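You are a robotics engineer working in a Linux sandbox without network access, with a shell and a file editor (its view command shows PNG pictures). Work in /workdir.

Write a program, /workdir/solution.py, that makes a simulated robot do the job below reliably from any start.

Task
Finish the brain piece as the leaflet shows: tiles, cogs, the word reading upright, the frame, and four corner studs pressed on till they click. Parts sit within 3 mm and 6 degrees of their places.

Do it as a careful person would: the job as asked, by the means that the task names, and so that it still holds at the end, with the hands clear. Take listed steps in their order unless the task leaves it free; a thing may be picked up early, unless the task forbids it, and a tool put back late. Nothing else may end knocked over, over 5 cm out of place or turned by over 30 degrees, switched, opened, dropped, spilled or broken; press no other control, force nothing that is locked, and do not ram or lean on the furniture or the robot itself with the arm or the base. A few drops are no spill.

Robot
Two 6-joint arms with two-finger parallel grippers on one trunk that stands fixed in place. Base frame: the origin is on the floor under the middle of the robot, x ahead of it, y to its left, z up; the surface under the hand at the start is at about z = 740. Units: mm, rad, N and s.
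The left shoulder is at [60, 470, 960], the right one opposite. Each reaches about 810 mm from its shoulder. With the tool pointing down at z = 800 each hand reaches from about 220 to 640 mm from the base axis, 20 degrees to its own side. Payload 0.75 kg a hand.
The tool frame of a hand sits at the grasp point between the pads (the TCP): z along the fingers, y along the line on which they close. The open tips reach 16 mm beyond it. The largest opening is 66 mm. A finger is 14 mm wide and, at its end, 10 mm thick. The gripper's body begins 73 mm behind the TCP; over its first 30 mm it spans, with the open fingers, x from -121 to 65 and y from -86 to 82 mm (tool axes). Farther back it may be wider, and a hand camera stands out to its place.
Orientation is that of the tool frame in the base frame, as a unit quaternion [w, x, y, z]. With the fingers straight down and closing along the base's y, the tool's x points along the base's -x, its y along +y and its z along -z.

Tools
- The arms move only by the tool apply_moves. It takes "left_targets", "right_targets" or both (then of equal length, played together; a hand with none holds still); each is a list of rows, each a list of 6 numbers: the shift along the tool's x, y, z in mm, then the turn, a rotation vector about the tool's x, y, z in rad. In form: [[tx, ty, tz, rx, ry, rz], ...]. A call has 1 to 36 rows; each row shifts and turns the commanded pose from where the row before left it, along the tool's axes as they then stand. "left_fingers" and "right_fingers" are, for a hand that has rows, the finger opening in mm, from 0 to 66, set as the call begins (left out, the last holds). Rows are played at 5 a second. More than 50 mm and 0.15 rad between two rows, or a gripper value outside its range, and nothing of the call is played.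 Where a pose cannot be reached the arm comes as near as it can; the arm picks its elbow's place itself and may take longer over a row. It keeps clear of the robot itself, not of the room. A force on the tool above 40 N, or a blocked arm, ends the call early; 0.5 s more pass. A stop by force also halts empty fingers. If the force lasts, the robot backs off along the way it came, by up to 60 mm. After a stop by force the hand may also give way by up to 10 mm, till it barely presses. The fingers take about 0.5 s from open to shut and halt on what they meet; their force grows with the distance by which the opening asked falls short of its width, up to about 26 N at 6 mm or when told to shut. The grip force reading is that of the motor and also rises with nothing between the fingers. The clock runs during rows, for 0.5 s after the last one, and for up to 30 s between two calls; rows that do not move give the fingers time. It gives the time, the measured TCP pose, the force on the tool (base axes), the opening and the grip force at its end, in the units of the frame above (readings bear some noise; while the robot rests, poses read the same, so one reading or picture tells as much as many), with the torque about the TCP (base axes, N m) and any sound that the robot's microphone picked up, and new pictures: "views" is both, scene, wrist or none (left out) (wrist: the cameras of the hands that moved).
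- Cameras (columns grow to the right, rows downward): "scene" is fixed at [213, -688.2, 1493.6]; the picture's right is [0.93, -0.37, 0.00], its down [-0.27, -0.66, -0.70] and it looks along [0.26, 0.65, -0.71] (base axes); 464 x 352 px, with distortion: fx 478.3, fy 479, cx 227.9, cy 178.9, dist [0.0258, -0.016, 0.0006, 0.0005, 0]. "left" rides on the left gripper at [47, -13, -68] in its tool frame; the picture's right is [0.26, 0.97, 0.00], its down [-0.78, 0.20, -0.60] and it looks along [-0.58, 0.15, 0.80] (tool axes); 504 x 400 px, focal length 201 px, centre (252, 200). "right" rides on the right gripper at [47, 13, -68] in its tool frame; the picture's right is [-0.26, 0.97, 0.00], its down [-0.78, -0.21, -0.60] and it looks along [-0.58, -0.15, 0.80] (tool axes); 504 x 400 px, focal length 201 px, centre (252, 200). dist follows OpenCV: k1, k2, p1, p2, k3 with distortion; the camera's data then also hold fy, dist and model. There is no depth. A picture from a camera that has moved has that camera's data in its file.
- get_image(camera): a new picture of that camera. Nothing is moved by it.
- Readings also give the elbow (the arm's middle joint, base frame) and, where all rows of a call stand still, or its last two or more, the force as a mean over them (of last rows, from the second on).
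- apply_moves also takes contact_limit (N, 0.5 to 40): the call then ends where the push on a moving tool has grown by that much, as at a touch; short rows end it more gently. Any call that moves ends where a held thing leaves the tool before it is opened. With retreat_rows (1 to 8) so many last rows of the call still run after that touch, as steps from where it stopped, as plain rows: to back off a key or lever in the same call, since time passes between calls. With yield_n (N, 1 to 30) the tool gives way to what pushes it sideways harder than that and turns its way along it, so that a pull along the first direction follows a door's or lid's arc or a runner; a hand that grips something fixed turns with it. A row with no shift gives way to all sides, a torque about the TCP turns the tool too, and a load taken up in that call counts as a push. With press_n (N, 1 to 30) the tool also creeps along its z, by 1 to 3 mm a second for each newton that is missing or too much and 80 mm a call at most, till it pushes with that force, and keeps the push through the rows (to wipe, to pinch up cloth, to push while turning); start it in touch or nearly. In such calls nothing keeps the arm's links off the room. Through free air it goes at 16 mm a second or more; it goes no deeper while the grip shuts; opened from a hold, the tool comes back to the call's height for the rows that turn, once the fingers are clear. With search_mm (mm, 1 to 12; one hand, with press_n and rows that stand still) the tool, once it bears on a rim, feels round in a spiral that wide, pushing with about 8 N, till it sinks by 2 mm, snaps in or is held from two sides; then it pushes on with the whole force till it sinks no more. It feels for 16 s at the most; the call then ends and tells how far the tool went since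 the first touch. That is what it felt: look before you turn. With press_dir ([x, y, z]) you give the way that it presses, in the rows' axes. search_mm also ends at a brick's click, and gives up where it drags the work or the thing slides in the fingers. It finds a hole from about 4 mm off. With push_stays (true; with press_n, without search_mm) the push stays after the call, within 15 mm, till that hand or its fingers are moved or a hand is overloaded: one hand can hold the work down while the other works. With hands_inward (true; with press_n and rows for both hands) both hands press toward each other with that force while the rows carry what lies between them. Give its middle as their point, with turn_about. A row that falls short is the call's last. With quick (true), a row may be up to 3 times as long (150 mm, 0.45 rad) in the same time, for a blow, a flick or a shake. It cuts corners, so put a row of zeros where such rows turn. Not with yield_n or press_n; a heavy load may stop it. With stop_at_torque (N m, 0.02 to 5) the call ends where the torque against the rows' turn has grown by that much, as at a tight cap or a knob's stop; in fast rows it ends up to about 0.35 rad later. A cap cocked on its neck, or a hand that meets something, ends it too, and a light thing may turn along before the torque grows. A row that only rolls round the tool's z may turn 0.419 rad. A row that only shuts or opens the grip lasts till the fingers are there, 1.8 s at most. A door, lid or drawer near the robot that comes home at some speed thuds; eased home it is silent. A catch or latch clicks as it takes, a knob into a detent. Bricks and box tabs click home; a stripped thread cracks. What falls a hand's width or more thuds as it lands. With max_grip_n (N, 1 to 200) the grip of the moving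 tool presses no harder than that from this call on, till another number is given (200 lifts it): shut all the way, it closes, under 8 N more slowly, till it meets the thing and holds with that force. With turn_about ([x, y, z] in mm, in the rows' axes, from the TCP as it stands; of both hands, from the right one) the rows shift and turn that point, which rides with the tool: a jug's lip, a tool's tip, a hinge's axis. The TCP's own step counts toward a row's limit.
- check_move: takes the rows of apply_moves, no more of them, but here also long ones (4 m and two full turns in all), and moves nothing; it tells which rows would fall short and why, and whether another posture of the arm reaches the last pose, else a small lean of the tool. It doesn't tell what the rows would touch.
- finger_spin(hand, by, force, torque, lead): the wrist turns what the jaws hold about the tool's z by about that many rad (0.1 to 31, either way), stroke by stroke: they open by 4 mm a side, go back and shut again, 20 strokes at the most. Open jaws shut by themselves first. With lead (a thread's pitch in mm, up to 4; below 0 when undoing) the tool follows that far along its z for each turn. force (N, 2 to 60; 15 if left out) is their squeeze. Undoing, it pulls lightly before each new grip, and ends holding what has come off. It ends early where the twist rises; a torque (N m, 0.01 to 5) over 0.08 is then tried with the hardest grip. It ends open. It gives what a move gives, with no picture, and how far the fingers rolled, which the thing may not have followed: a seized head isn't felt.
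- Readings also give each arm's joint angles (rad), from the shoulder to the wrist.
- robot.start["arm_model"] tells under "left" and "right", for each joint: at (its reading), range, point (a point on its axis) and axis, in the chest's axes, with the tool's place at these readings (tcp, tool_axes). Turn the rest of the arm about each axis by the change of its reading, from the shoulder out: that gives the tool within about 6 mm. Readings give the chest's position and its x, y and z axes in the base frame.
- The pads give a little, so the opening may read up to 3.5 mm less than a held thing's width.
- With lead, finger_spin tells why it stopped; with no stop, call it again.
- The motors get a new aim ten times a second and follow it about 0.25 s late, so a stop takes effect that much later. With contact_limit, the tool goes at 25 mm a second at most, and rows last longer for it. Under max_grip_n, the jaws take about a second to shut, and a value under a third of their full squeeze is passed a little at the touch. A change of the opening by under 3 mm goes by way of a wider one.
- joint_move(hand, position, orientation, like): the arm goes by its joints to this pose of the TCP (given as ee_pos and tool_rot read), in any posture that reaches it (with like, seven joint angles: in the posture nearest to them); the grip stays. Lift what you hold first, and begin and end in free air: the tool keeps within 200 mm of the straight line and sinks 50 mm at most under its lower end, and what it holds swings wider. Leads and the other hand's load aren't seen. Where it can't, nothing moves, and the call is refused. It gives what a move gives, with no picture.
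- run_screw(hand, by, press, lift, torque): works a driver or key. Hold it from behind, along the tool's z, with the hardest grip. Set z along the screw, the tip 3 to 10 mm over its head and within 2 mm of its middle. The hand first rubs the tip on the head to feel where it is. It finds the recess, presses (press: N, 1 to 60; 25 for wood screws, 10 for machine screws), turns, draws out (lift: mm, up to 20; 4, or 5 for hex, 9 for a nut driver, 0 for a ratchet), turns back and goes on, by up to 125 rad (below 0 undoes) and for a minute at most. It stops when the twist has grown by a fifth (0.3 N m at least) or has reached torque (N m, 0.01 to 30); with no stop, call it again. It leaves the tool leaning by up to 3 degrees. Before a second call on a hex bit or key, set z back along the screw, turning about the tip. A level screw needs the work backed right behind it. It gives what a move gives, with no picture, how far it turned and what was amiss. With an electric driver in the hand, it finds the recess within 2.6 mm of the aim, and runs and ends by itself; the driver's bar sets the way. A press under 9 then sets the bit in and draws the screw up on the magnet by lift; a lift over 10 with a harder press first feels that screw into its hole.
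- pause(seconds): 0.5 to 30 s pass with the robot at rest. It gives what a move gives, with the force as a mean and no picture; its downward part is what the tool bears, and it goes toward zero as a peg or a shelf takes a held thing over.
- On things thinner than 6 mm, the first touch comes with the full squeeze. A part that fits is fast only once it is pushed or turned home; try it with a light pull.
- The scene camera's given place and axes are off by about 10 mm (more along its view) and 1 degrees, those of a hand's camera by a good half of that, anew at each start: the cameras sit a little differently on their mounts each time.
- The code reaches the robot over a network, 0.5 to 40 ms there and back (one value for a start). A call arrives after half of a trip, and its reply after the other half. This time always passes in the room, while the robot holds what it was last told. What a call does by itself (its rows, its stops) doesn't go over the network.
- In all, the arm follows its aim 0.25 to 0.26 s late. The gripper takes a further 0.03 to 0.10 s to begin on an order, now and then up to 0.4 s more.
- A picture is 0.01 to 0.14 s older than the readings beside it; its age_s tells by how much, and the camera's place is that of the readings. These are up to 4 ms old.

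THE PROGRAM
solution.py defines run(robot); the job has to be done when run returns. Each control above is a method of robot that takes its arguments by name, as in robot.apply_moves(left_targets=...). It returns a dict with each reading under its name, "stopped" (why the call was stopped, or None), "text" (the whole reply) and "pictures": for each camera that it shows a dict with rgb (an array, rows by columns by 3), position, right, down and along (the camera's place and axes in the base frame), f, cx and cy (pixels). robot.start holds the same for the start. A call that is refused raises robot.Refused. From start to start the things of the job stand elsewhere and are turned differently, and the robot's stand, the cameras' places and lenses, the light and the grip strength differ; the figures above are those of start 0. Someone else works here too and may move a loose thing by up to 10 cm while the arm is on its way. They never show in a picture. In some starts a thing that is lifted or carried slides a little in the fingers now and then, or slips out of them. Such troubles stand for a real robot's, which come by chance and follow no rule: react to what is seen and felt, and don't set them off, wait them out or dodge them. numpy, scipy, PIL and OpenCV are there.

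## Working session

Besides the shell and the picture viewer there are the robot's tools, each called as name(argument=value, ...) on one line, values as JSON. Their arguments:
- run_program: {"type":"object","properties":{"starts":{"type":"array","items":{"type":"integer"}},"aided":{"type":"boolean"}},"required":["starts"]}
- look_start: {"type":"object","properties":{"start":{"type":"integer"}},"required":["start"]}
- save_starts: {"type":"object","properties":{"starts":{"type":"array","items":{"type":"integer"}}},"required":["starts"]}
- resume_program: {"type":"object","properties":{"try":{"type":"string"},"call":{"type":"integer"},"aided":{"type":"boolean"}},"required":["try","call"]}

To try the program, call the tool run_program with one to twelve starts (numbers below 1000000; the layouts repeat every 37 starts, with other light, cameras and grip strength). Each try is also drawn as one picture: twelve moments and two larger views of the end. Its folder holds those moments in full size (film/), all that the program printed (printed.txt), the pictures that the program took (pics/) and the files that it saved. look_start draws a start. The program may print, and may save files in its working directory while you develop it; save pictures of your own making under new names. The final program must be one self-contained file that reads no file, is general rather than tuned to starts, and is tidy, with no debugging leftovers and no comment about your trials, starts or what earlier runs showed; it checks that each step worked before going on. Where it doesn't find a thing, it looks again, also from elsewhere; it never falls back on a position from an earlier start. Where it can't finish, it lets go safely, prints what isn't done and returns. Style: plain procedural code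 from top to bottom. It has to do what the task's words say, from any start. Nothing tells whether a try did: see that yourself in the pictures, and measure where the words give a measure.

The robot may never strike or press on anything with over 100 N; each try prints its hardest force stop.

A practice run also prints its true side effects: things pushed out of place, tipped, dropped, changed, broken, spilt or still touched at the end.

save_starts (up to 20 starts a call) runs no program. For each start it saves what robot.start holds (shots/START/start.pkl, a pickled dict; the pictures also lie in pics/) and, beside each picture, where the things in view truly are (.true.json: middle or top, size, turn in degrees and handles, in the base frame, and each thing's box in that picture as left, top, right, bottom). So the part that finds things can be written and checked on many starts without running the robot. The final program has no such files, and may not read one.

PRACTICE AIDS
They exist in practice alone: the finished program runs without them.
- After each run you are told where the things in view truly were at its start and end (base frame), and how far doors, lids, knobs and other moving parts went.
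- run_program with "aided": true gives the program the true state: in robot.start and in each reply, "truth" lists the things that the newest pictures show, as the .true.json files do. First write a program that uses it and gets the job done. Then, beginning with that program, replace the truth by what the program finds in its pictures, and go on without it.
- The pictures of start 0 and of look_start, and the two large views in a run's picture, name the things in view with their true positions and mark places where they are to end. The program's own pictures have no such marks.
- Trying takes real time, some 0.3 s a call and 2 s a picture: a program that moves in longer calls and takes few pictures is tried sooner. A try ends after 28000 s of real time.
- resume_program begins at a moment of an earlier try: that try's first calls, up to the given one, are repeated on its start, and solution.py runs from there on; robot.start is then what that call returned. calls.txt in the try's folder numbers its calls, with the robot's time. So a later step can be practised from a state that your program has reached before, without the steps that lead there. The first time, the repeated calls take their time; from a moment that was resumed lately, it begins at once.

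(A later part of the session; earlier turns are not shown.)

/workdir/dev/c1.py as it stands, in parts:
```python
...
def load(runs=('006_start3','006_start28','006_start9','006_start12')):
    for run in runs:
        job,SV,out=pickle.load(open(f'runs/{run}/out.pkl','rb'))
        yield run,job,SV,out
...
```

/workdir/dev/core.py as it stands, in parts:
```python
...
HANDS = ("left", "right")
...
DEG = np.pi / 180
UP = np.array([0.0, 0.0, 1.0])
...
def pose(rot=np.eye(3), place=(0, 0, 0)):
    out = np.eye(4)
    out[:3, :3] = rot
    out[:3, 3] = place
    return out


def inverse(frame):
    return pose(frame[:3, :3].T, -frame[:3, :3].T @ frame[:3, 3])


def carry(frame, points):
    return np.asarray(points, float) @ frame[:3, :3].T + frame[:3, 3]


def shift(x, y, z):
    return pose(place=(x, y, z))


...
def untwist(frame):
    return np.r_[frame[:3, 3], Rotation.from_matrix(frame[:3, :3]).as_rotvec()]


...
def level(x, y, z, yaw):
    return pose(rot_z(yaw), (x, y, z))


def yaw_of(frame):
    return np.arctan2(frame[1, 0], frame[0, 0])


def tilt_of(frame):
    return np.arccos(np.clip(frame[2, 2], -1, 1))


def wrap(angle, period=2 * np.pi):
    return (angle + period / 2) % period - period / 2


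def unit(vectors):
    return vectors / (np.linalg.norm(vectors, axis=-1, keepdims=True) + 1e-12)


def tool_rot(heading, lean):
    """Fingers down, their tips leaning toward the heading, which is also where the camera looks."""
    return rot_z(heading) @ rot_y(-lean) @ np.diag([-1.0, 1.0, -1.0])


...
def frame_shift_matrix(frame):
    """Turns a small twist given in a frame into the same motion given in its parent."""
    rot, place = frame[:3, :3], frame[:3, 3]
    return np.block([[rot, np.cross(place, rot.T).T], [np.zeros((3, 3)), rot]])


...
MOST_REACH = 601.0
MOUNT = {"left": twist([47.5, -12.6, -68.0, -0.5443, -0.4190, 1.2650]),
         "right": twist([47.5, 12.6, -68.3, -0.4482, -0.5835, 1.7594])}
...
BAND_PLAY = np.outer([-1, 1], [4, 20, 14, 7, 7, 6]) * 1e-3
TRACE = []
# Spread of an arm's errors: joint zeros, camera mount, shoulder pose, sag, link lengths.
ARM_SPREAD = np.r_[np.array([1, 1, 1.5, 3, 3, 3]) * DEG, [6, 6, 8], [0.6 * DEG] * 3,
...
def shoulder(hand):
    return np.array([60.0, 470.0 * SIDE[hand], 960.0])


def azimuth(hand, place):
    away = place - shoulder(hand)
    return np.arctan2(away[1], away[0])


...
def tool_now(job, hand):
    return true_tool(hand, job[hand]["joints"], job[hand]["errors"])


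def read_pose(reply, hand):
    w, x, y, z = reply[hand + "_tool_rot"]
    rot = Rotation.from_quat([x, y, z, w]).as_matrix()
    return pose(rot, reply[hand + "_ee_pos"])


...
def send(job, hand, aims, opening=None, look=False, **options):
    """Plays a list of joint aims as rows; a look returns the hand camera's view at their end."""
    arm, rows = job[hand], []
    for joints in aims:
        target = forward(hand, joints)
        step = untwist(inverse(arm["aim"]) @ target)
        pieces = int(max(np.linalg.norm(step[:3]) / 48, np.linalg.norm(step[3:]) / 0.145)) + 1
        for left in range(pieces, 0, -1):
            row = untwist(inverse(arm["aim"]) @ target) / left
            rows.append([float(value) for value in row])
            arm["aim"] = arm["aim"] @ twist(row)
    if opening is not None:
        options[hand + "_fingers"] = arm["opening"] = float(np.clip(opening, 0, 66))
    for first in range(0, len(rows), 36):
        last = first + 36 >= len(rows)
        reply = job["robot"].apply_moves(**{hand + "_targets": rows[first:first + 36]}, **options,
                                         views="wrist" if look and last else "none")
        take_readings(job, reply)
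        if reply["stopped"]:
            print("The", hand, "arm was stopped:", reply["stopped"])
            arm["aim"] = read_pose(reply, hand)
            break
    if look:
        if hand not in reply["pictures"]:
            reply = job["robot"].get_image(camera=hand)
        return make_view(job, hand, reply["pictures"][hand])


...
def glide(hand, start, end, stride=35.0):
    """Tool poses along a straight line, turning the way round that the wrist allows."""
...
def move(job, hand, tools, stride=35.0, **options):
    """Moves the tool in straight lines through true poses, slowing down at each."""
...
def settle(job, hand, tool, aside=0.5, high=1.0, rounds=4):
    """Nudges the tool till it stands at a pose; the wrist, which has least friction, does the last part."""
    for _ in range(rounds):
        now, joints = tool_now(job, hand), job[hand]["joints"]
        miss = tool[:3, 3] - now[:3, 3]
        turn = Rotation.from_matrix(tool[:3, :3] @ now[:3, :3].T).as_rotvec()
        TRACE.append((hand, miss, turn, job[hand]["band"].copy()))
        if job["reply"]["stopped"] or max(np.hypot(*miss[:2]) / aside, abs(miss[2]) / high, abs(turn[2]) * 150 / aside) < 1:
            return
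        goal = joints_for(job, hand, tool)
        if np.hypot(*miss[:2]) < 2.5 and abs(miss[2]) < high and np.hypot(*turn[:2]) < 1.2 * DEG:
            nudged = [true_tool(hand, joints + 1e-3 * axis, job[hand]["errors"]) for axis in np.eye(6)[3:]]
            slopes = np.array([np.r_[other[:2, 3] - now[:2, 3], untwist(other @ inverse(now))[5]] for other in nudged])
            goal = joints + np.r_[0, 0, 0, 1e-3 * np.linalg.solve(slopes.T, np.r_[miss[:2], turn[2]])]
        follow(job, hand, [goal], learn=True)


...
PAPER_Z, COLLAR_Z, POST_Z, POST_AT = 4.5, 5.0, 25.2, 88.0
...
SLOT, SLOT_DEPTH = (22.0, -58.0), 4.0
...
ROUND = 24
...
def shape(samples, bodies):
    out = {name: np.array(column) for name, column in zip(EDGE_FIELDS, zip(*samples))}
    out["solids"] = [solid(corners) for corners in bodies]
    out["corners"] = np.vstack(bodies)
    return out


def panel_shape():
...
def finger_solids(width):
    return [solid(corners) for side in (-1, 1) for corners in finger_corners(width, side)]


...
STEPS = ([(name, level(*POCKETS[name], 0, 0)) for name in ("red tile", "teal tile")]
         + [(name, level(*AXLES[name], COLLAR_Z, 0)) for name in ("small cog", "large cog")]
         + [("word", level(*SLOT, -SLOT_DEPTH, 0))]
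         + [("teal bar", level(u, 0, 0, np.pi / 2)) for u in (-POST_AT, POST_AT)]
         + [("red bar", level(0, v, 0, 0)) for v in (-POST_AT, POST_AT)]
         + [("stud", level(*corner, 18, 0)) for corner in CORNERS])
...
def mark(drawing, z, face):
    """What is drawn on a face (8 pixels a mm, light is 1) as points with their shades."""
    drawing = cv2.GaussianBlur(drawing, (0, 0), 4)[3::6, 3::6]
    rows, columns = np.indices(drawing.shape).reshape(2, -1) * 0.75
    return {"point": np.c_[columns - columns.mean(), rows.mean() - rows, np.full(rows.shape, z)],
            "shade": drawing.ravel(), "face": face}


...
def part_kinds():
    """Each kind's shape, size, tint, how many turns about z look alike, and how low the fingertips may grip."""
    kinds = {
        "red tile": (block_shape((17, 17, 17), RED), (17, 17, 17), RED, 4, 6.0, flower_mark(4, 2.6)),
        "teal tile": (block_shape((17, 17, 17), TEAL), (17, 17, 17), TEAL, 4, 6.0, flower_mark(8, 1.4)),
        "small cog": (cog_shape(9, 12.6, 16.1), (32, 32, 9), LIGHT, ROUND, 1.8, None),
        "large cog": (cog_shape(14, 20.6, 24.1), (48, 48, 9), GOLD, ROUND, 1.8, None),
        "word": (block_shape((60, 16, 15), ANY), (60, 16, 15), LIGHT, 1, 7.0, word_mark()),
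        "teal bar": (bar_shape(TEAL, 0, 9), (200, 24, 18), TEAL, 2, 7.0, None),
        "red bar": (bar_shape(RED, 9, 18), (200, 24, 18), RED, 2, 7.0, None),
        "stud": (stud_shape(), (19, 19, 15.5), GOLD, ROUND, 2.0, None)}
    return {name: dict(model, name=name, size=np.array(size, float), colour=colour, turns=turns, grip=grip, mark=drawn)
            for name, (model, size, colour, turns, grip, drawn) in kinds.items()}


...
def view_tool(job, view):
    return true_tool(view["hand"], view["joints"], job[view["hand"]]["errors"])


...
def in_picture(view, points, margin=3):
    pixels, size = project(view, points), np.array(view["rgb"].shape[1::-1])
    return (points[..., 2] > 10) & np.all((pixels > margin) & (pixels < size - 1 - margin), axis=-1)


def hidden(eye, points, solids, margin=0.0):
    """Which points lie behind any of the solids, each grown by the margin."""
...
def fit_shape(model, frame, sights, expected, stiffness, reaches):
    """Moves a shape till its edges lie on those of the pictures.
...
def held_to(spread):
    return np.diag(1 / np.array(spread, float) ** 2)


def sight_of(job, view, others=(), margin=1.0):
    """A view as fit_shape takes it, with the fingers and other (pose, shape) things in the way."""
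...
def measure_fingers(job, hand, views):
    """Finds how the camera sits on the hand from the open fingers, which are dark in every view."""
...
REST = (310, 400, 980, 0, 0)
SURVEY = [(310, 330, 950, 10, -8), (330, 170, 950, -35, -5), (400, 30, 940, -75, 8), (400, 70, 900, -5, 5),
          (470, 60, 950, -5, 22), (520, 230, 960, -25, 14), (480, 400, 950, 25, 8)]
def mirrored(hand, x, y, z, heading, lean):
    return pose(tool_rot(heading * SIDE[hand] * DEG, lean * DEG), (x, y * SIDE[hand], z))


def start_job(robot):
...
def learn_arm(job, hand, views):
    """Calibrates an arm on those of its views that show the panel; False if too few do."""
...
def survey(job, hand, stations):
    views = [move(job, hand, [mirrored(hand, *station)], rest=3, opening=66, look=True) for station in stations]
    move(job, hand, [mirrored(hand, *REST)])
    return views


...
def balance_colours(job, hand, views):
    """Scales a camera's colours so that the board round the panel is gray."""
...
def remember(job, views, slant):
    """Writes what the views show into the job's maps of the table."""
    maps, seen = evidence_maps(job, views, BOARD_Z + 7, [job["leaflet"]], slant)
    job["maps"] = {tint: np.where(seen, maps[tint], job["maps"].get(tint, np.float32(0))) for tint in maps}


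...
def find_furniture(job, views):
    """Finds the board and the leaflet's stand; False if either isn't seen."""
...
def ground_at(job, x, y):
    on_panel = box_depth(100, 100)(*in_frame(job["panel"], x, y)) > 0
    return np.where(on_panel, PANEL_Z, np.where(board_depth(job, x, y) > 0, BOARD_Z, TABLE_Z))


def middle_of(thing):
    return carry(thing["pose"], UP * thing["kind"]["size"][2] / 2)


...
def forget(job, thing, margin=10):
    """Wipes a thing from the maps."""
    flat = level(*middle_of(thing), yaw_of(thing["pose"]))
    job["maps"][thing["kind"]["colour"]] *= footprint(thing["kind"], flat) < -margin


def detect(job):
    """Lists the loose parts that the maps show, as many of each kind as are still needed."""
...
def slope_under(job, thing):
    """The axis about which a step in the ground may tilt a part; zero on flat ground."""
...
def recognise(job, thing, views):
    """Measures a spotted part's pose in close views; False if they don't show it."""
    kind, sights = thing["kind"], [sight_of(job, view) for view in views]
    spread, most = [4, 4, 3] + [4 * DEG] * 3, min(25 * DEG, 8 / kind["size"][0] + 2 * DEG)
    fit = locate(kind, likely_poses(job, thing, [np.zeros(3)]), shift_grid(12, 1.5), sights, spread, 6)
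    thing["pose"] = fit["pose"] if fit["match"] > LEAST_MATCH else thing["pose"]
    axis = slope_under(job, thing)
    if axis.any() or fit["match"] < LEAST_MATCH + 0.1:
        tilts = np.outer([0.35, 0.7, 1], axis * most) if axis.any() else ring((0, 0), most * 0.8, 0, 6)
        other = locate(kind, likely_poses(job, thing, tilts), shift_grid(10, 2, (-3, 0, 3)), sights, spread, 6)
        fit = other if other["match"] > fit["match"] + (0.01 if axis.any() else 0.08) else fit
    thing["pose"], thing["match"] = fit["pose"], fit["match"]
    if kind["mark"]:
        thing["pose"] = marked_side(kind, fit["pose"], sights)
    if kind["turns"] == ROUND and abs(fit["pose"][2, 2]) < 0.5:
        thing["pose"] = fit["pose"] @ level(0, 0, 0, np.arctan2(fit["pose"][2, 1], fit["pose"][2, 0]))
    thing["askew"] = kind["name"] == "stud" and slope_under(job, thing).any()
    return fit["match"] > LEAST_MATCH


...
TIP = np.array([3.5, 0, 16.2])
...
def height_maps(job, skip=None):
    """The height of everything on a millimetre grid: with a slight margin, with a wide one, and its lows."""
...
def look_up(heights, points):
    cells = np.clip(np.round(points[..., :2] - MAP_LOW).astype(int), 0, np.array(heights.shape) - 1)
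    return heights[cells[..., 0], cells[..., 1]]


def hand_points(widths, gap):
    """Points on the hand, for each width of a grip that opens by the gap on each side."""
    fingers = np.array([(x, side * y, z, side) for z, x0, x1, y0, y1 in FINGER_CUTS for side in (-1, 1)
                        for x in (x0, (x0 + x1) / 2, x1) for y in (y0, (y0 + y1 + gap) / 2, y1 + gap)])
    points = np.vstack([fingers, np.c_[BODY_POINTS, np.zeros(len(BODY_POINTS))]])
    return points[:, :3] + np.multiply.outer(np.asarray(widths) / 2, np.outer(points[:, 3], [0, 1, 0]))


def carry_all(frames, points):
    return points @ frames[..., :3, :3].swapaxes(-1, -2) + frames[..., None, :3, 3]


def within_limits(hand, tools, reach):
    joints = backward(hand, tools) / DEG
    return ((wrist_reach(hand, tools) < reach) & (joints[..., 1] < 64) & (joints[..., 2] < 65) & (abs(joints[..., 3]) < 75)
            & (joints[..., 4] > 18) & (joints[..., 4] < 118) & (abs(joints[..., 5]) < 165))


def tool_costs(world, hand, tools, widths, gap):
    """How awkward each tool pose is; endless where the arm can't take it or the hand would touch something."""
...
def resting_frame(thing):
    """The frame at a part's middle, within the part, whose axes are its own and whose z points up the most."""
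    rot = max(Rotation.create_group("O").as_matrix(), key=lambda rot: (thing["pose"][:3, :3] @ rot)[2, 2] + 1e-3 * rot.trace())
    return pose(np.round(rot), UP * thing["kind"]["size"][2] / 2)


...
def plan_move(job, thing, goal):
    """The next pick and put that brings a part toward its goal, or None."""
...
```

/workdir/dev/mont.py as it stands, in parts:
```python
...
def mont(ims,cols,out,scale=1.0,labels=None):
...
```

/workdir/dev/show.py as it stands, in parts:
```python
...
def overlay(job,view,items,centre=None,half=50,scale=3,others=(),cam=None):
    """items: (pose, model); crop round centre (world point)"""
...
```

```bash
cd /workdir; python3 - <<'E'
s=open('src/65_recognise.py').read()
s=s.replace('''    thing["askew"] = kind["name"] == "stud" and slope_under(job, thing).any()
''','''    uneven, rest = slope_under(job, thing).any(), resting_frame(thing)
    resting = thing["pose"] @ rest
    if tilt_of(resting) < 8 * DEG and not uneven and thing["pose"][2, 2] > -0.5:
        thing["pose"] = level(*resting[:3, 3], yaw_of(resting)) @ inverse(rest)
    thing["askew"] = kind["name"] == "stud" and (uneven or tilt_of(resting) > 8 * DEG)
''')
open('src/65_recognise.py','w').write(s)
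s=open('src/20_arm.py').read()
s=s.replace('''TRACE = []
''','').replace('''        TRACE.append((hand, miss, turn, job[hand]["band"].copy()))
''','''        note("    settle", miss, turn / DEG)  #DBG
''')
s=s.replace('''    arm, rows = job[hand], []
''','''    arm, rows = job[hand], [] if aims else [[0.0] * 6] * 2
''')
s=s.replace('''            print("The", hand, "arm was stopped:", reply["stopped"])
''','''            note("STOPPED", reply["stopped"], reply["text"])  #DBG
            print("The", hand, "arm was stopped:", reply["stopped"])
''')
open('src/20_arm.py','w').write(s)
s=open('src/35_parts.py').read()
s=s.replace('''    """Each kind's shape, size, tint, how many turns about z look alike, and how low the fingertips may grip."""''','''    """Each kind's shape, size and tint, how many turns about z look alike, how low the fingertips
    may grip, how far it slides into its place, and its mark."""''')
s=s.replace('RED, 4, 6.0, flower','RED, 4, 6.5, PAPER_Z, flower').replace('TEAL, 4, 6.0, flower','TEAL, 4, 6.5, PAPER_Z, flower')
s=s.replace('ROUND, 1.8, None','ROUND, 1.8, 13.0, None').replace('1, 7.0, word_mark','1, 7.0, SLOT_DEPTH, word_mark')
s=s.replace('TEAL, 2, 7.0, None','TEAL, 2, 7.0, POST_Z, None').replace('RED, 2, 7.0, None','RED, 2, 7.0, 18.0, None').replace('ROUND, 2.0, None','ROUND, 2.0, POST_Z - 18, None')
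s=s.replace('''    return {name: dict(model, name=name, size=np.array(size, float), colour=colour, turns=turns, grip=grip, mark=drawn)
            for name, (model, size, colour, turns, grip, drawn) in kinds.items()}''','''    return {name: dict(model, name=name, size=np.array(size, float), colour=colour, turns=turns, grip=grip,
                       entry=entry, mark=drawn)
            for name, (model, size, colour, turns, grip, entry, drawn) in kinds.items()}''')
open('src/35_parts.py','w').write(s)
E
cat > src/75_hand.py <<'E'
# ---------------------------------------------------------------- getting about

CARRY_Z = 803.0


def raised(frame, height):
    return shift(0, 0, height) @ frame


def travel(job, hand, tool, load=(), **options):
    """Moves to a pose by the shortest of a few routes that is clear; the load lists points that ride along."""
    for other in HANDS:
        if other != hand and not job[other]["parked"]:
            park(job, other)
    job[hand]["parked"] = False
    points = np.vstack([hand_points(66.0, 0), *load])
    heights, start, routes = height_maps(job)["wide"], tool_now(job, hand), []
    for higher, back in product((0, 40, 90), (0, 60, 120, 200)):
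        stops = [raised(end, max(CARRY_Z + higher - carry(end, points)[:, 2].min(), 0)) for end in (start, tool)]
        stops[1:1] = [shift(-back, 0, 0) @ stop for stop in stops if back]
        steps = np.array([step for ends in zip(stops, stops[1:]) for step in glide(hand, *ends, 15)])
        swept = carry_all(steps, points)
        brushing = np.maximum(look_up(heights, swept) + 6 - swept[..., 2], 0).max(1).sum()
        routes.append((5 * brushing + 100 * (~within_limits(hand, steps, MOST_REACH + 4)).sum() + higher + back, stops))
    stops = min(routes, key=lambda route: route[0])[1]
    note("  travel", hand, "%.0f" % min(route[0] for route in routes), tool[:3, 3])  #DBG
    return move(job, hand, [stop for stop in stops if min(abs(stop - end).max() for end in (start, tool)) > 3] + [tool],
                **options)


def park(job, hand):
    travel(job, hand, mirrored(hand, *REST))
    job[hand]["parked"] = True


def viewpoints(job, thing):
    """A hand and two poses side by side from which its camera sees a part well."""
    kind, middle, best = thing["kind"], middle_of(thing), (np.inf,)
    world, length = height_maps(job, thing), kind["size"][0]
    marks = middle + np.outer(np.linspace(-0.5, 0.5, 7) * length, thing["pose"][:3, 0])
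    for hand, far in product(HANDS, (75, 120)):
        rots = [tool_rot(azimuth(hand, middle) + turn * DEG, lean * DEG)
                for turn in range(-75, 76, 15) for lean in range(-10, 46, 5)]
        tools = np.array([[pose(rot, middle - rot @ (22, aside, far + 0.45 * length)) for rot in rots] for aside in (-45, 45)])
        local = (marks - tools[..., None, :3, 3]) @ tools[..., :3, :3]
        unseen = hidden(MOUNT[hand][:3, 3], local.reshape(-1, 3), finger_solids(66.0), 3).reshape(local.shape[:-1])
        unseen |= ~in_picture(job[hand]["lens"], carry(inverse(MOUNT[hand]), local), 15)
        rays = middle + unit(carry_all(tools, MOUNT[hand][None, :3, 3]) - middle) * np.arange(15, 90, 5)[:, None]
        covered = (look_up(world["near"], rays) > rays[..., 2]).any(-1)
        costs = (tool_costs(world, hand, tools, 66.0, 0) + 8 * unseen.mean(-1) + 6 * covered).sum(0)
        cost = costs.min() + far / 20 + job[hand]["parked"] + np.linalg.norm(middle - shoulder(hand)) / 100
        if cost < best[0]:
            best = (cost, hand, list(tools[:, np.argmin(costs)]))
    return best[1:]


def inspect(job, spotted):
    """Looks closely where a part was spotted; returns it with its measured pose, or None if it isn't there."""
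    found = viewpoints(job, spotted)
    views = []
    if found:
        hand, tools = found
        views = [travel(job, hand, tools[0], opening=66, look=True), move(job, hand, tools[1:], look=True)]
        remember(job, views, 1.9)
    detect(job)
    alike = [(np.linalg.norm((middle_of(thing) - middle_of(spotted))[:2]), number)
             for number, thing in enumerate(job["loose"]) if thing["kind"] is spotted["kind"]]
    distance, number = min(alike, default=(np.inf, None))
    thing = job["loose"].pop(number) if distance < 25 else spotted
    known = bool(views) and recognise(job, thing, views)
    note("  inspect", spotted["kind"]["name"], "dist %.0f" % distance, known, "%.2f" % thing.get("match", 0), middle_of(thing), "tilt %.0f yaw %.0f" % (tilt_of(thing["pose"]) / DEG, yaw_of(thing["pose"]) / DEG), thing.get("askew"))  #DBG
    for view in views: snap(job, "inspect", view, [(thing["pose"], thing["kind"])])  #DBG
    if known:
        job["loose"].append(thing)
        return thing
    if distance < 25:
        job["mistaken"].append(thing)
    return None


# ---------------------------------------------------------------- picking up

def still_there(job, thing, view):
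    """Corrects a part's pose by a view from just above it."""
    fit = fit_shape(thing["kind"], thing["pose"], [sight_of(job, view)], thing["pose"],
                    held_to([1.5, 1.5, 1.0, 0.7 * DEG, 0.7 * DEG, 1.5 * DEG]), (7, 5, 4, 3, 2, 2))
    note("  hover %.2f n %d" % (fit["match"], fit["count"]), fit["pose"][:3, 3] - thing["pose"][:3, 3], untwist(inverse(thing["pose"]) @ fit["pose"])[3:] / DEG)  #DBG
    snap(job, "hover", view, [(fit["pose"], thing["kind"])])  #DBG
    if fit["match"] > 0.35:
        thing["pose"] = fit["pose"]
    return fit["match"] > 0.35


def measure_held(job, hold, view):
    """Fits the pose of the held part in the tool frame; False if the view doesn't show it there."""
    kind, sight = hold["kind"], sight_of(job, view, margin=0.7)
    sights = [(view, inverse(view_tool(job, view)) @ sight[1], *sight[2:])]
    to_tool = frame_shift_matrix(shift(*-TIP) @ hold["pose"])
    spin = 6 if kind["turns"] == ROUND else 1
    stiffness = to_tool.T @ held_to([1.0, 0.4, 0.6, 0.6 * DEG, 1.0 * DEG, 0.6 * DEG]) @ to_tool
    stiffness[5, :] /= spin
    stiffness[:, 5] /= spin
    fit = fit_shape(kind, hold["pose"], sights, hold["pose"], stiffness, (6, 4, 3, 2, 2))
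    note("  held %.2f n %d w %.1f" % (fit["match"], fit["count"], view["width"]), untwist(fit["pose"] @ inverse(hold["pose"]))[3:] / DEG, fit["pose"][:3, 3] - hold["pose"][:3, 3])  #DBG
    snap(job, "held", view, [(view_tool(job, view) @ fit["pose"], kind)])  #DBG
    if fit["match"] > 0.35:
        hold["pose"] = fit["pose"]
    return fit["match"] > 0.35


def pick(job, thing, plan):
    """Takes a part; returns how it is held, or None with the hand empty and clear of it."""
    hand, grasp, kind = plan["hand"], plan["grasp"], thing["kind"]
    above = shift(*18 * (thing["pose"] @ resting_frame(thing))[:3, 2])
    opening = min(plan["width"] + 2 * plan["gap"], 66)
    view = travel(job, hand, raised(above @ thing["pose"] @ grasp, 30), opening=66, look=True)
    if not still_there(job, thing, view):
        return None
    view = move(job, hand, [above @ thing["pose"] @ grasp], opening=opening, look=True, learn=True)
    if not still_there(job, thing, view):
        return None
    tool = thing["pose"] @ grasp
    settle(job, hand, above @ tool, 0.9, 4)
    move(job, hand, [tool], stride=8, learn=True)
    settle(job, hand, tool, 0.9, 0.8, 2)
    send(job, hand, [], opening=0)
    offset = carry(inverse(tool_now(job, hand)) @ tool, TIP) - TIP
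    note("  closed w %.1f of %.1f" % (job[hand]["width"], plan["width"]), offset, job["reply"][hand + "_grasp_force"])  #DBG
    if job[hand]["width"] < 8:
        let_go(job, hand, opening)
        return None
    hold = {"hand": hand, "kind": kind, "pose": shift(offset[0], 0, offset[2]) @ inverse(grasp)}
    hold["pose"] = shift(0, -carry(hold["pose"], UP * kind["grip"])[1], 0) @ hold["pose"]
    hold["pose"] = inverse(tool_now(job, hand)) @ thing["pose"]
    hold["pose"][1, 3] -= carry(hold["pose"], carry(grasp, TIP))[1]
    job["loose"] = [other for other in job["loose"] if other is not thing]
    forget(job, thing)
    view = move(job, hand, [raised(above @ tool, 15)], look=True)
    measure_held(job, hold, view)
    return hold


def let_go(job, hand, opening):
    send(job, hand, [], opening=opening)
    return move(job, hand, [raised(tool_now(job, hand), 35)], stride=12)


# ---------------------------------------------------------------- putting down

def load_of(hold):
    kind = hold["kind"]
    half = kind["size"] / 2
    return carry(hold["pose"], list(product(np.linspace(-half[0], half[0], 9), (-half[1], half[1]), (0, 2 * half[2]))))


def set_down(job, hold, plan):
    """Puts the held part on the ground; returns where it should now lie."""
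    hand, kind = hold["hand"], hold["kind"]
    view = travel(job, hand, raised(plan["put"], 25), load_of(hold), look=True)
    measure_held(job, hold, view)
    corners = carry(plan["put"] @ hold["pose"], kind["corners"])
    tool = raised(plan["put"], (ground_at(job, *corners[:, :2].T) - corners[:, 2]).max())
    move(job, hand, [tool], stride=8)
    settle(job, hand, tool, 3, 1, 1)
    thing = {"kind": kind, "pose": tool_now(job, hand) @ hold["pose"]}
    let_go(job, hand, min(plan["width"] + 9, 66))
    return thing


def placed_things(job):
    return [(thing["pose"], thing["kind"]) for thing in job["placed"]]


def local_panel(job, views, start, hold=None):
    """The panel's pose as the views near one place show it."""
    sights = [sight_of(job, view, placed_things(job) + ([(view_tool(job, view) @ hold["pose"], hold["kind"])] if hold else []))
              for view in views]
    to_tool = frame_shift_matrix(inverse(view_tool(job, views[-1])) @ start)
    stiffness = to_tool.T @ held_to([1.5] * 3 + [0.4 * DEG] * 3) @ to_tool
    fit = fit_shape(job["panel shape"], start, sights, job["panel"], stiffness, (6, 4, 3, 2, 2))
    at = carry(inverse(start), view_tool(job, views[-1])[:3, 3])  #DBG
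    note("  panel %.2f n %d" % (fit["match"], fit["count"]), carry(fit["pose"], at) - carry(job["panel"], at), untwist(inverse(job["panel"]) @ fit["pose"])[3:] / DEG)  #DBG
    snap(job, "panel", views[-1], [(fit["pose"], job["panel shape"])], placed_things(job) + ([(view_tool(job, views[-1]) @ hold["pose"], hold["kind"])] if hold else []))  #DBG
    return fit


def nearest_turn(kind, goal, frame):
    """The goal, turned by the part's symmetry to lie nearest to a pose."""
    turn = yaw_of(inverse(goal) @ frame)
    return goal @ level(0, 0, 0, turn if kind["turns"] == ROUND else turn - wrap(turn, 2 * np.pi / kind["turns"]))


def insert(job, hold, plan, place):
    """Guides the held part into its place on the panel and lets go; True if it went in."""
    hand, kind, panel, views = hold["hand"], hold["kind"], job["panel"], []
    entry = kind["entry"]

    def tool_at(height):
        return raised(nearest_turn(kind, panel @ place, plan["put"] @ hold["pose"]), height) @ inverse(hold["pose"])

    views.append(travel(job, hand, tool_at(entry + 20), load_of(hold), look=True))
    for _ in range(2):
        measure_held(job, hold, views[-1])
        panel = local_panel(job, views[-2:], panel, hold)["pose"]
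        if len(views) == 1:
            move(job, hand, [tool_at(entry + 4)], stride=8, learn=True)
            settle(job, hand, tool_at(entry + 3.5), 1.0, 1.5)
            views.append(send(job, hand, [], look=True))
    settle(job, hand, tool_at(entry + 2), 0.25, 1.2, 6)
    for height in [entry - 2, -1.5] if entry > 6 else [-1.5]:
        move(job, hand, [tool_at(height)], stride=3)
        note("  down to", height, untwist(inverse(panel @ place) @ tool_now(job, hand) @ hold["pose"])[:3], job["reply"][hand + "_force"], job["reply"]["text"].split("sound")[1:])  #DBG
    view = send(job, hand, [], look=True)
    measure_held(job, hold, view)
    left = (inverse(panel @ place) @ tool_now(job, hand) @ hold["pose"])[2, 3]
    note("  left %.1f" % left)  #DBG
    if kind["name"] == "stud":
        for force in (10, 20, 30):
            send(job, hand, [], press_n=force, press_dir=list(-tool_now(job, hand)[2, :3]))
            note("  pressed", force, untwist(inverse(panel @ place) @ tool_now(job, hand) @ hold["pose"])[:3], job["reply"]["text"])  #DBG
        job[hand]["aim"] = read_pose(job["reply"], hand)
    frame = nearest_turn(kind, job["panel"] @ place, tool_now(job, hand) @ hold["pose"])
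    let_go(job, hand, min(plan["width"] + 5, 66))
    view = send(job, hand, [], opening=66, look=True)
    fit = fit_shape(kind, panel @ inverse(job["panel"]) @ frame, [sight_of(job, view, [(panel, job["panel shape"])])], panel @ inverse(job["panel"]) @ frame, held_to([2, 2, 2, 0.1, 0.1, 0.2]), (6, 4, 3, 2, 2))
    note("  check %.2f" % fit["match"], untwist(inverse(panel @ inverse(job["panel"]) @ frame) @ fit["pose"]) * [1, 1, 1, 57, 57, 57])  #DBG
    snap(job, "check", view, [(fit["pose"], kind)], [(panel, job["panel shape"])])  #DBG
    job["placed"].append({"kind": kind, "pose": frame})
    return True


E
cat > src/90_main.py <<'E'
# ---------------------------------------------------------------- the job

def look_round(job):
    """Calibrates both arms and maps the table; False if the panel or the furniture isn't found."""
    views = {}
    for hand in HANDS:
        move(job, hand, [mirrored(hand, *REST)])
    for hand in HANDS:
        views[hand] = survey(job, hand, SURVEY)
        job[hand].update(parked=True, lens=views[hand][0])
        if not (measure_fingers(job, hand, views[hand]) and learn_arm(job, hand, [views[hand][i] for i in (2, 3, 1, 4, 5, 0)])):
            return False
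    for hand in HANDS:
        balance_colours(job, hand, views[hand])
    found = find_furniture(job, views["left"] + views["right"])
    remember(job, views["left"] + views["right"], 2.1)
    detect(job)
    note("SURVEY", found, job["panel"][:2, 3], yaw_of(job["panel"]) / DEG, [(t["kind"]["name"], "%.2f" % t["score"], *t["pose"][:2, 3].astype(int).tolist()) for t in job["loose"]])  #DBG
    return found


def do_step(job, name, place):
    goal, spotted = job["panel"] @ place, None
    for _ in range(8):
        alike = [thing for thing in job["loose"] if thing["kind"]["name"] == name]
        spotted = spotted or min(alike, key=lambda thing: np.linalg.norm(thing["pose"][:2, 3] - goal[:2, 3]), default=None)
        if not spotted:
            return False
        thing, spotted = inspect(job, spotted), None
        plan = thing and plan_move(job, thing, goal)
        if plan: note("  plan", plan["hand"], "final", plan["final"], "gap", plan["gap"], "rough", plan["rough"], "lean %.0f %.0f" % (180 - tilt_of(thing["pose"] @ plan["grasp"]) / DEG, 180 - tilt_of(plan["put"]) / DEG), plan["put"][:3, 3])  #DBG
        hold = plan and pick(job, thing, plan)
        if hold and not plan["final"]:
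            spotted = set_down(job, hold, plan)
        elif hold and insert(job, hold, plan, place):
            return True
    return False


def run(robot):
    robot = Logged(robot)  #DBG
    job = start_job(robot)
    if not look_round(job):
        print("The panel, the board or the leaflet wasn't found; nothing is done.")
        return
    for number, (name, place) in enumerate(STEPS):
        if number not in ONLY: continue  #DBG
        note("STEP", number, name); checkpoint(job, number)  #DBG
        if not do_step(job, name, place):
            print("Not done:", name)
    for hand in HANDS:
        if not job[hand]["parked"]:
            park(job, hand)
E
cat > dev/wrap.py <<'E'


# ======== dev wrapper
import pickle, time, os
ONLY = range(13)
CALLS = [0, 0.0, time.time()]
class Logged:
    def __init__(s, robot):
        s.r = robot; s.start = robot.start; s.Refused = robot.Refused; s.f = open('log.pkl', 'wb')
    def __getattr__(s, name):
        def call(**a):
            r = getattr(s.r, name)(**a); CALLS[0] += 1; CALLS[1] = r.get('time', CALLS[1])
            pickle.dump((name, a, {k: v for k, v in r.items() if k != 'pictures'}), s.f); s.f.flush()
            return r
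        return call
np.set_printoptions(suppress=True, linewidth=200, precision=2)
def note(*a):
    with open('notes.txt', 'a') as f: print('%d|%.0f|%.0f' % (CALLS[0], CALLS[1], time.time() - CALLS[2]), *a, file=f)
def snap(job, tag, view, items, others=()):
    name = lambda m: m.get('name', 'panel')
    with open('snaps.pkl', 'ab') as f:
        pickle.dump(dict(call=CALLS[0], tag=tag, view={k: v for k, v in view.items() if k != 'rgb'}, items=[(p, name(m)) for p, m in items], others=[(p, name(m)) for p, m in others],
                         errors={h: job[h]['errors'] for h in HANDS}, balance=job[view['hand']]['balance'], panel=job['panel']), f)
def checkpoint(job, number):
    pickle.dump({k: v for k, v in job.items() if k not in ('robot', 'reply')}, open('job%d.pkl' % number, 'wb'))
E
cat > dev/build.sh <<'E'
#!/bin/bash
# usage: build.sh [extra files...]  -> solution.py with debug wrapper ; build.sh final -> clean file
cd /workdir; cat src/*.py | grep -v '#DBG' > dev/core.py
if [ "$1" = final ]; then cp dev/core.py solution.py; else cat src/*.py dev/wrap.py "$@" > solution.py; fi
python3 -m py_compile solution.py dev/core.py
E
cat > dev/sn.py <<'E'
"""sn.py run call_from call_to [tags] [half] [scale] [cols]"""
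import sys,pickle; sys.path.insert(0,'/workdir/dev'); from show import *
K=part_kinds(); K['panel']=panel_shape()
def snaps(run):
    with open(f'/workdir/runs/{run}/snaps.pkl','rb') as f:
        while True:
            try: s=pickle.load(f)
            except Exception: return
            s['view']['rgb']=s['view']['raw']*s['balance']; s['job']={h:{'errors':s['errors'][h]} for h in HANDS}; s['job'].update({'panel':s['panel'],'panel shape':K['panel']})
            s['items']=[(p,K[n]) for p,n in s['items']]; s['others']=[(p,K[n]) for p,n in s['others']]
            yield s
if __name__=='__main__':
    a=sys.argv; tags=a[4].split(',') if len(a)>4 and a[4]!='all' else None; half=int(a[5]) if len(a)>5 else 70; scale=float(a[6]) if len(a)>6 else 2; cols=int(a[7]) if len(a)>7 else 5
    ims=[];lab=[]
    for run in a[1].split(','):
      for s in snaps(run):
        if int(a[2])<=s['call']<=int(a[3]) and (not tags or s['tag'] in tags):
            f,m=s['items'][0]; c=carry(f,[0,0,8]) if 'name' in m else carry(view_tool(s['job'],s['view']),[5,0,25])
            ims.append(overlay(s['job'],s['view'],s['items'],c if half else None,half,scale,s['others'])); lab.append(f"{s['call']} {s['tag']}")
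    mont(ims[:40],cols,'/workdir/dev/a.png',1,lab); print(len(ims))
E
echo 'ONLY = (0, 1, 2, 3, 4)' > dev/only.py; dev/build.sh dev/only.py; grep -c . dev/truth_tab.txt; grep -A16 'START 12 ' dev/truth_tab.txt
```

```text
107
```

run_program(starts=[12], aided=true)

```text
start 12: the program ran to its end; ended at 336 s after 149 calls; force stops 0; side effects: none; picture: runs/007_start12/film.png
truly, at the start (base frame, mm): mounted brain panel middle [402.0, 0.0, 764.0], turned -90.0 degrees; teal flower tile middle [590.0, 106.0, 754.0], turned 122.0 degrees; red flower tile middle [363.0, -177.0, 754.0], turned 168.0 degrees; large cog middle [444.0, 164.0, 750.0], turned -163.0 degrees; small cog middle [583.0, -43.0, 750.0], turned 103.0 degrees; word block middle [382.0, -241.0, 753.0], turned -78.0 degrees; teal frame bar middle [474.0, 409.0, 752.0], turned 6.0 degrees; red frame bar middle [507.0, -245.0, 755.0], turned -90.0 degrees; teal frame bar middle [505.0, 287.0, 755.0], turned -23.0 degrees; red frame bar middle [565.0, -245.0, 755.0], turned -90.0 degrees; corner stud middle [357.0, 135.0, 754.0], turned -146.0 degrees; corner stud middle [259.0, 3.0, 748.0], turned -88.0 degrees; corner stud middle [306.0, -152.0, 754.0], turned -71.0 degrees; corner stud middle [297.0, -220.0, 754.0], turned -145.0 degrees; gray project board middle [442.0, 0.0, 743.0], turned -90.0 degrees
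truly, at the end (base frame, mm): mounted brain panel middle [402.0, 0.0, 764.0], turned -90.0 degrees; teal flower tile middle [445.0, -37.0, 761.0], turned 90.0 degrees; red flower tile middle [378.0, -41.0, 761.0], turned -180.0 degrees; large cog middle [359.0, 42.0, 776.0], turned -162.0 degrees; small cog middle [398.0, 55.0, 765.0], turned 124.0 degrees; word block middle [344.0, -22.0, 758.0], turned -90.0 degrees; teal frame bar middle [474.0, 409.0, 752.0], turned 6.0 degrees; red frame bar middle [507.0, -245.0, 755.0], turned -90.0 degrees; teal frame bar middle [505.0, 287.0, 755.0], turned -23.0 degrees; red frame bar middle [565.0, -245.0, 755.0], turned -90.0 degrees; corner stud middle [357.0, 135.0, 754.0], turned -146.0 degrees; corner stud middle [259.0, 3.0, 748.0], turned -88.0 degrees; corner stud middle [306.0, -152.0, 754.0], turned -71.0 degrees; corner stud middle [297.0, -220.0, 754.0], turned -145.0 degrees; red t-shirt middle [412.0, -750.0, 742.0]
```

```bash
cd /workdir; cut -c1-220 runs/007_start12/notes.txt; python3 dev/sn.py 007_start12 0 999 hover,held,check 55 1.8 8
```

```text
18|58|48 SURVEY True [402.64  -2.13] -90.07293866152519 [('teal bar', '0.92', 474, 408), ('teal bar', '0.89', 504, 286), ('red bar', '0.89', 508, -248), ('red bar', '0.86', 566, -248), ('word', '0.64', 384, -246), ('larg
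18|58|48 STEP 0 red tile
18|58|48   travel right 0 [ 346.37 -128.41  837.15]
20|74|59   inspect red tile dist 229 True 0.87 [ 362.92 -178.7   755.63] tilt 0 yaw 79 False
20|74|59   plan right final True gap 5 rough False lean 0 0 [378.59 -39.   778.7 ]
20|74|59   travel right 0 [ 363.61 -175.27  817.83]
21|80|62   hover 0.95 n 90 [-0.09  0.17 -0.9 ] [ 0.56 -0.51 -0.48]
22|82|64   hover 0.94 n 90 [ 0.12  0.29 -0.22] [-0.16 -0.71 -0.01]
22|82|64     settle [ 1.48 -0.04 -1.52] [ 0.28 -0.71 -0.15]
23|84|65     settle [-0.19 -0.65 -1.54] [ 0.12 -0.3   0.3 ]
24|86|66     settle [ 0.11 -0.2  -0.12] [ 0.04  0.07 -0.18]
25|87|67   closed w 16.1 of 17.0 [0.25 0.07 0.31] 32.4
26|89|69   held 0.93 n 53 w 16.1 [ 0.17 -0.44 -0.2 ] [-0.49 -0.19 -0.43]
26|89|69   travel right 0 [378.44 -39.08 803.06]
27|93|72   held 0.89 n 52 w 16.1 [0.17 0.07 0.05] [ 0.16  0.07 -0.16]
27|93|72   panel 0.91 n 151 [0.1  0.44 0.31] [-0.11 -0.06  0.05]
28|95|73     settle [0.31 0.12 1.01] [ 0.3  -0.03  0.03]
29|96|75   held 0.76 n 52 w 16.1 [ 0.13 -0.04 -0.14] [ 0.02 -0.09 -0.1 ]
29|96|75   panel 0.87 n 268 [-0.02  0.32  0.24] [-0.1  -0.06  0.07]
29|96|75     settle [ 0.08 -0.06 -0.97] [ 0.26  0.12 -0.18]
30|97|76     settle [-1.03 -0.11 -1.22] [ 0.25  0.41 -0.25]
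31|98|77     settle [-0.61 -0.76 -0.78] [-0.23  0.07  0.14]
32|100|78     settle [-0.04 -0.23 -0.88] [-0.06 -0.09 -0.02]
33|102|80   down to -1.5 [ 0.37  0.11 -0.78] [2.0, 1.8, -2.0] []
34|103|82   held 0.84 n 52 w 16.1 [-0.26 -0.89  0.1 ] [-0.28  0.04  0.01]
34|103|82   left -0.8
37|107|86   check 0.87 [-1.47  0.54 -1.39  1.54  1.2  -0.09]
37|107|86 STEP 1 teal tile
37|107|87   travel right 0 [ 310. -400.  980.]
38|112|89   travel left 0 [607.39 145.31 839.69]
40|119|98   inspect teal tile dist 2 True 0.89 [591.13 103.51 754.51] tilt 2 yaw -58 False
40|119|98   plan left final True gap 5 rough False lean 26 25 [444.8  -35.81 780.99]
40|119|98   travel left 0 [587.9  106.64 818.9 ]
41|126|102   hover 0.90 n 70 [ 0.46 -0.8  -0.44] [-0.37 -0.02  0.3 ]
42|128|103   hover 0.91 n 70 [-0.1  -0.27  0.33] [0.13 0.13 0.53]
42|128|103     settle [1.47 1.25 2.79] [ 0.15 -0.57  0.62]
43|129|104     settle [-0.13  0.48  1.76] [ 0.24 -0.33 -0.06]
44|131|105     settle [ 0.4  -0.41 -2.87] [-0.01 -0.05  0.03]
45|132|105     settle [ 0.21  1.7  -0.28] [0.04 0.05 0.03]
47|135|107   closed w 16.2 of 17.0 [-0.34 -0.84  0.77] 33.7
48|137|109   held 0.91 n 40 w 16.2 [-0.01  0.96 -0.07] [-1.96  0.13 -0.42]
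48|137|109   travel left 0 [444.55 -33.32 804.79]
49|141|112   held 0.89 n 39 w 16.2 [ 0.02  0.38 -0.26] [-0.02  0.03  0.06]
49|141|112   panel 0.90 n 119 [-0.19 -0.55  0.13] [ 0.18 -0.09  0.05]
50|143|113     settle [ 0.39 -1.47  1.92] [-0.37  0.05  0.12]
51|145|114     settle [-0.21 -0.47  1.03] [-0.03  0.04  0.03]
52|146|115   held 0.89 n 40 w 16.2 [ 0.02 -0.39 -0.15] [ 0.29 -0.09 -0.63]
52|146|115   panel 0.81 n 195 [-0.22 -0.57  0.13] [ 0.12 -0.01  0.08]
52|146|115     settle [-0.32 -1.15 -0.98] [ 0.4   0.05 -0.14]
53|147|116     settle [-0.4   0.14 -2.16] [0.91 0.26 0.23]
54|148|117     settle [-1.76 -1.92 -2.01] [-0.24  0.12 -0.33]
55|150|118     settle [-0.04  0.77  1.1 ] [ 0.02 -0.13 -0.35]
56|151|119     settle [ 0.04 -1.13  1.48] [-0.47  0.14  0.17]
57|153|120     settle [ 0.37 -0.25  0.71] [ 0.12  0.   -0.13]
59|156|122   down to -1.5 [0.67 0.61 2.83] [-3.7, 2.6, -0.6] []
60|157|123   held 0.77 n 41 w 16.2 [0.05 0.13 0.02] [ 0.14  0.07 -0.12]
60|157|123   left 3.0
63|161|126   check 0.68 [-3.17  1.03 -1.43  1.46 10.36  1.83]
63|161|126 STEP 2 small cog
63|161|127   travel left 0 [310. 400. 980.]
64|166|129   travel right 0 [541.82 -22.24 840.82]
66|174|136   inspect small cog dist 2 True 0.93 [582.89 -45.37 750.5 ] tilt 0 yaw -5 False
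66|174|137   plan right final True gap 5 rough False lean 30 30 [396.17  48.49 781.33]
66|174|137   travel right 0 [579.   -48.62 814.33]
67|179|140   hover 0.89 n 50 [0.21 0.05 0.08] [ 0.06 -0.11  0.02]
68|181|141   hover 0.89 n 50 [-0.08  0.23  0.26] [ 0.1  -0.08  0.04]
68|181|141     settle [ 1.44 -0.89  0.97] [ 0.01 -0.5  -0.06]
69|183|142     settle [ 0.33 -0.39  0.99] [ 0.02 -0.14  0.29]
70|184|142     settle [ 0.41 -1.38 -0.02] [-0.18 -0.36  0.11]
71|186|143     settle [1.1  0.18 0.68] [ 0.35 -0.42  0.15]
73|188|144   closed w 29.7 of 32.0 [-1.22 -0.51 -0.6 ] 32.8
74|190|146   held 0.90 n 47 w 29.7 [-0.63  0.16 -0.31] [ 0.13 -0.16 -0.5 ]
74|190|147   travel right 0 [395.7   48.35 812.84]
75|194|151   held 0.90 n 48 w 29.7 [-0.05  0.16  0.29] [ 0.12  0.1  -0.26]
75|194|151   panel 0.86 n 161 [-0.31 -0.02  0.02] [0.13 0.23 0.04]
76|197|152     settle [ 1.12  0.94 -1.44] [ 0.24  0.01 -0.16]
77|198|153     settle [-0.38  0.31 -2.26] [-0.05  0.54 -0.31]
78|199|154     settle [0.37 1.6  0.08] [ 0.4  -0.36  0.11]
79|201|155     settle [ 0.8   0.65 -0.57] [-0.03 -0.36  0.13]
81|203|159   held 0.91 n 48 w 29.7 [-0.01  0.24 -0.09] [ 0.11  0.02 -0.16]
81|203|159   panel 0.85 n 272 [-0.09  0.07 -0.04] [0.02 0.22 0.12]
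81|203|159     settle [ 0.54  0.64 -1.43] [ 0.04 -0.01 -0.26]
82|205|160     settle [-0.2   1.   -1.39] [ 0.14  0.24 -0.13]
83|206|161     settle [0.43 0.24 0.95] [ 0.18 -0.04 -0.14]
84|207|162     settle [0.32 0.15 0.75] [ 0.18 -0.03 -0.14]
85|209|163     settle [-0.23  0.83  0.9 ] [ 0.22 -0.06  0.29]
86|210|164     settle [-0.59 -0.84 -0.25] [-0.28  0.06  0.29]
88|213|167   down to 11.0 [ 0.34 -0.43 10.85] [6.3, 9.4, -0.5] []
89|215|170   down to -1.5 [-0.16 -0.32  0.37] [0.4, -0.1, -0.6] []
90|216|172   held 0.81 n 48 w 29.7 [-0.21 -0.07 -0.16] [ 0.05  0.08 -0.2 ]
90|216|172   left 0.5
93|221|177   check 0.87 [ 0.31  0.51  0.03 -0.16 -0.31 -0.7 ]
93|221|177 STEP 3 large cog
93|221|177   travel right 0 [ 310. -400.  980.]
94|226|181   travel left 0 [489.32 183.34 847.1 ]
96|232|189   inspect large cog dist 2 True 0.86 [445.1  161.71 750.69] tilt 0 yaw -2 False
96|232|189   plan left final True gap 5 rough False lean 0 0 [358.73  43.18 779.  ]
96|232|189   travel left 0 [448.07 159.86 812.19]
97|238|193   hover 0.90 n 70 [-0.33  0.15  0.44] [-0.04 -0.03 -0.17]
98|240|195   hover 0.85 n 70 [-0.38 -0.19 -0.22] [-0.06 -0.03 -0.38]
98|240|195     settle [ 0.2   2.78 -3.36] [ 0.49 -0.01 -0.56]
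99|242|196     settle [ 1.09  0.26 -0.07] [-0.06 -0.28  0.23]
100|243|197     settle [-0.21 -0.52 -0.28] [-0.   -0.06 -0.13]
101|245|198     settle [ 0.57 -0.32  1.18] [ 0.02 -0.08 -0.09]
102|246|199     settle [-1.63  0.32 -4.13] [0.31 0.56 0.02]
104|249|201   closed w 44.6 of 48.0 [-0.15  0.68  0.22] 32.4
105|251|203   held 0.85 n 65 w 44.6 [-0.1   0.11  0.98] [-0.85 -0.05 -0.76]
105|251|203   travel left 0 [357.9   43.77 811.46]
106|255|207   held 0.81 n 65 w 44.6 [0.04 0.01 0.14] [ 0.07 -0.01 -0.14]
106|255|208   panel 0.94 n 241 [-0.21 -0.2   0.54] [-0.04  0.02 -0.03]
107|257|209     settle [-0.94 -1.13 -0.13] [-0.15  0.05 -0.07]
108|258|210     settle [-0.73 -0.13 -0.12] [ 0.07 -0.01 -0.07]
109|259|212   held 0.84 n 65 w 44.6 [-0.1  -0.38 -0.22] [-0.02  0.01 -0.1 ]
109|259|212   panel 0.93 n 466 [-0.23 -0.15  0.37] [-0.04  0.04 -0.04]
109|259|212     settle [-0.75 -0.11 -2.01] [ 0.2   0.35 -0.11]
110|260|213     settle [-0.65  0.09 -1.31] [ 0.05  0.28 -0.08]
111|262|214     settle [-0.76 -0.63  1.11] [-0.15 -0.03  0.03]
112|263|216     settle [0.24 1.06 0.13] [ 0.12 -0.33  0.14]
113|265|217     settle [-0.98 -1.32 -0.4 ] [-0.62 -0.03  0.03]
114|266|218     settle [ 0.44  1.34 -0.65] [ 0.18 -0.58 -0.2 ]
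116|269|222   down to 11.0 [ 1.75  1.77 13.49] [10.3, -13.0, 4.0] []
117|272|225   down to -1.5 [ 3.94  4.14 10.98] [0.0, 1.7, 8.7] []
118|273|228   held 0.47 n 64 w 44.4 [0.06 1.18 0.49] [ 0.29  0.38 -0.22]
118|273|228   left 11.2
121|277|232   check 0.20 [ 0.77 -1.4   1.65 -4.79 -3.57  0.54]
121|277|232 STEP 4 word
121|277|232   travel left 0 [310. 400. 980.]
122|282|235   travel right 0 [ 374.36 -196.5   855.5 ]
124|287|242   inspect word dist 4 True 0.84 [ 381.85 -242.75  753.68] tilt 0 yaw -78 False
124|287|242   plan right final True gap 5 rough False lean 5 5 [344.62 -19.15 775.31]
124|287|243   travel right 0 [ 380.81 -237.96  817.5 ]
125|294|247   hover 0.90 n 155 [ 0.94  0.64 -1.85] [ 3.8   0.89 -0.09]
126|296|248   hover 0.93 n 155 [-0.59 -0.27  0.56] [-2.8   0.13  0.09]
126|296|248     settle [ 3.34 -0.13  1.15] [-0.65  2.33  0.01]
127|298|249     settle [2.41 0.06 1.58] [-0.07 -0.24 -0.1 ]
128|299|250     settle [-0.51 -0.32  1.42] [-0.1   0.53  0.27]
129|301|251     settle [-0.41 -2.51 -1.01] [-0.49  0.24  0.16]
130|302|252     settle [1.44 0.75 0.54] [ 0.17 -0.43 -0.05]
132|305|253   closed w 14.6 of 16.0 [ 0.4   0.05 -0.25] 33.3
133|307|255   held 0.95 n 85 w 14.6 [-0.17 -0.53 -0.8 ] [-0.41 -0.01 -0.35]
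133|307|255   travel right 0 [344.58 -19.04 798.69]
134|311|259   held 0.97 n 85 w 14.6 [-0.5  -0.31  0.34] [ 0.04 -0.11  0.04]
134|311|259   panel 0.90 n 74 [0.01 0.47 0.32] [-0.17 -0.18 -0.03]
135|313|260     settle [-2.31  0.72 -0.03] [0.35 0.28 0.13]
136|315|261     settle [-0.68 -0.26 -1.48] [ 0.2  -0.36  0.19]
137|316|262   held 0.99 n 85 w 14.6 [-0.    0.1  -0.03] [ 0.04  0.01 -0.13]
137|316|262   panel 0.84 n 142 [0.32 0.55 0.63] [-0.41 -0.22 -0.07]
137|316|262     settle [-0.53 -0.48 -2.78] [ 0.12 -0.06  0.04]
138|317|263     settle [-1.07 -2.02 -2.57] [-0.23  0.19  0.08]
139|319|265     settle [-0.27  1.48  2.34] [-0.07 -0.01  0.01]
140|320|265     settle [0.19 0.35 0.18] [-0.    0.25  0.02]
141|321|266     settle [ 0.09  0.25 -0.12] [0.   0.25 0.03]
142|323|267     settle [-1.35 -2.28 -1.8 ] [-0.4   0.5  -0.05]
144|326|269   down to -1.5 [-1.11  0.92  2.58] [6.0, 7.7, 3.0] []
145|326|271   held 0.99 n 85 w 14.6 [0.11 0.01 0.01] [-0.   -0.02 -0.01]
145|326|271   left 2.6
148|331|274   check 0.96 [-0.31  0.94 -2.96  1.5   2.42  0.53]
148|331|275   travel right 0 [ 310. -400.  980.]
35
```

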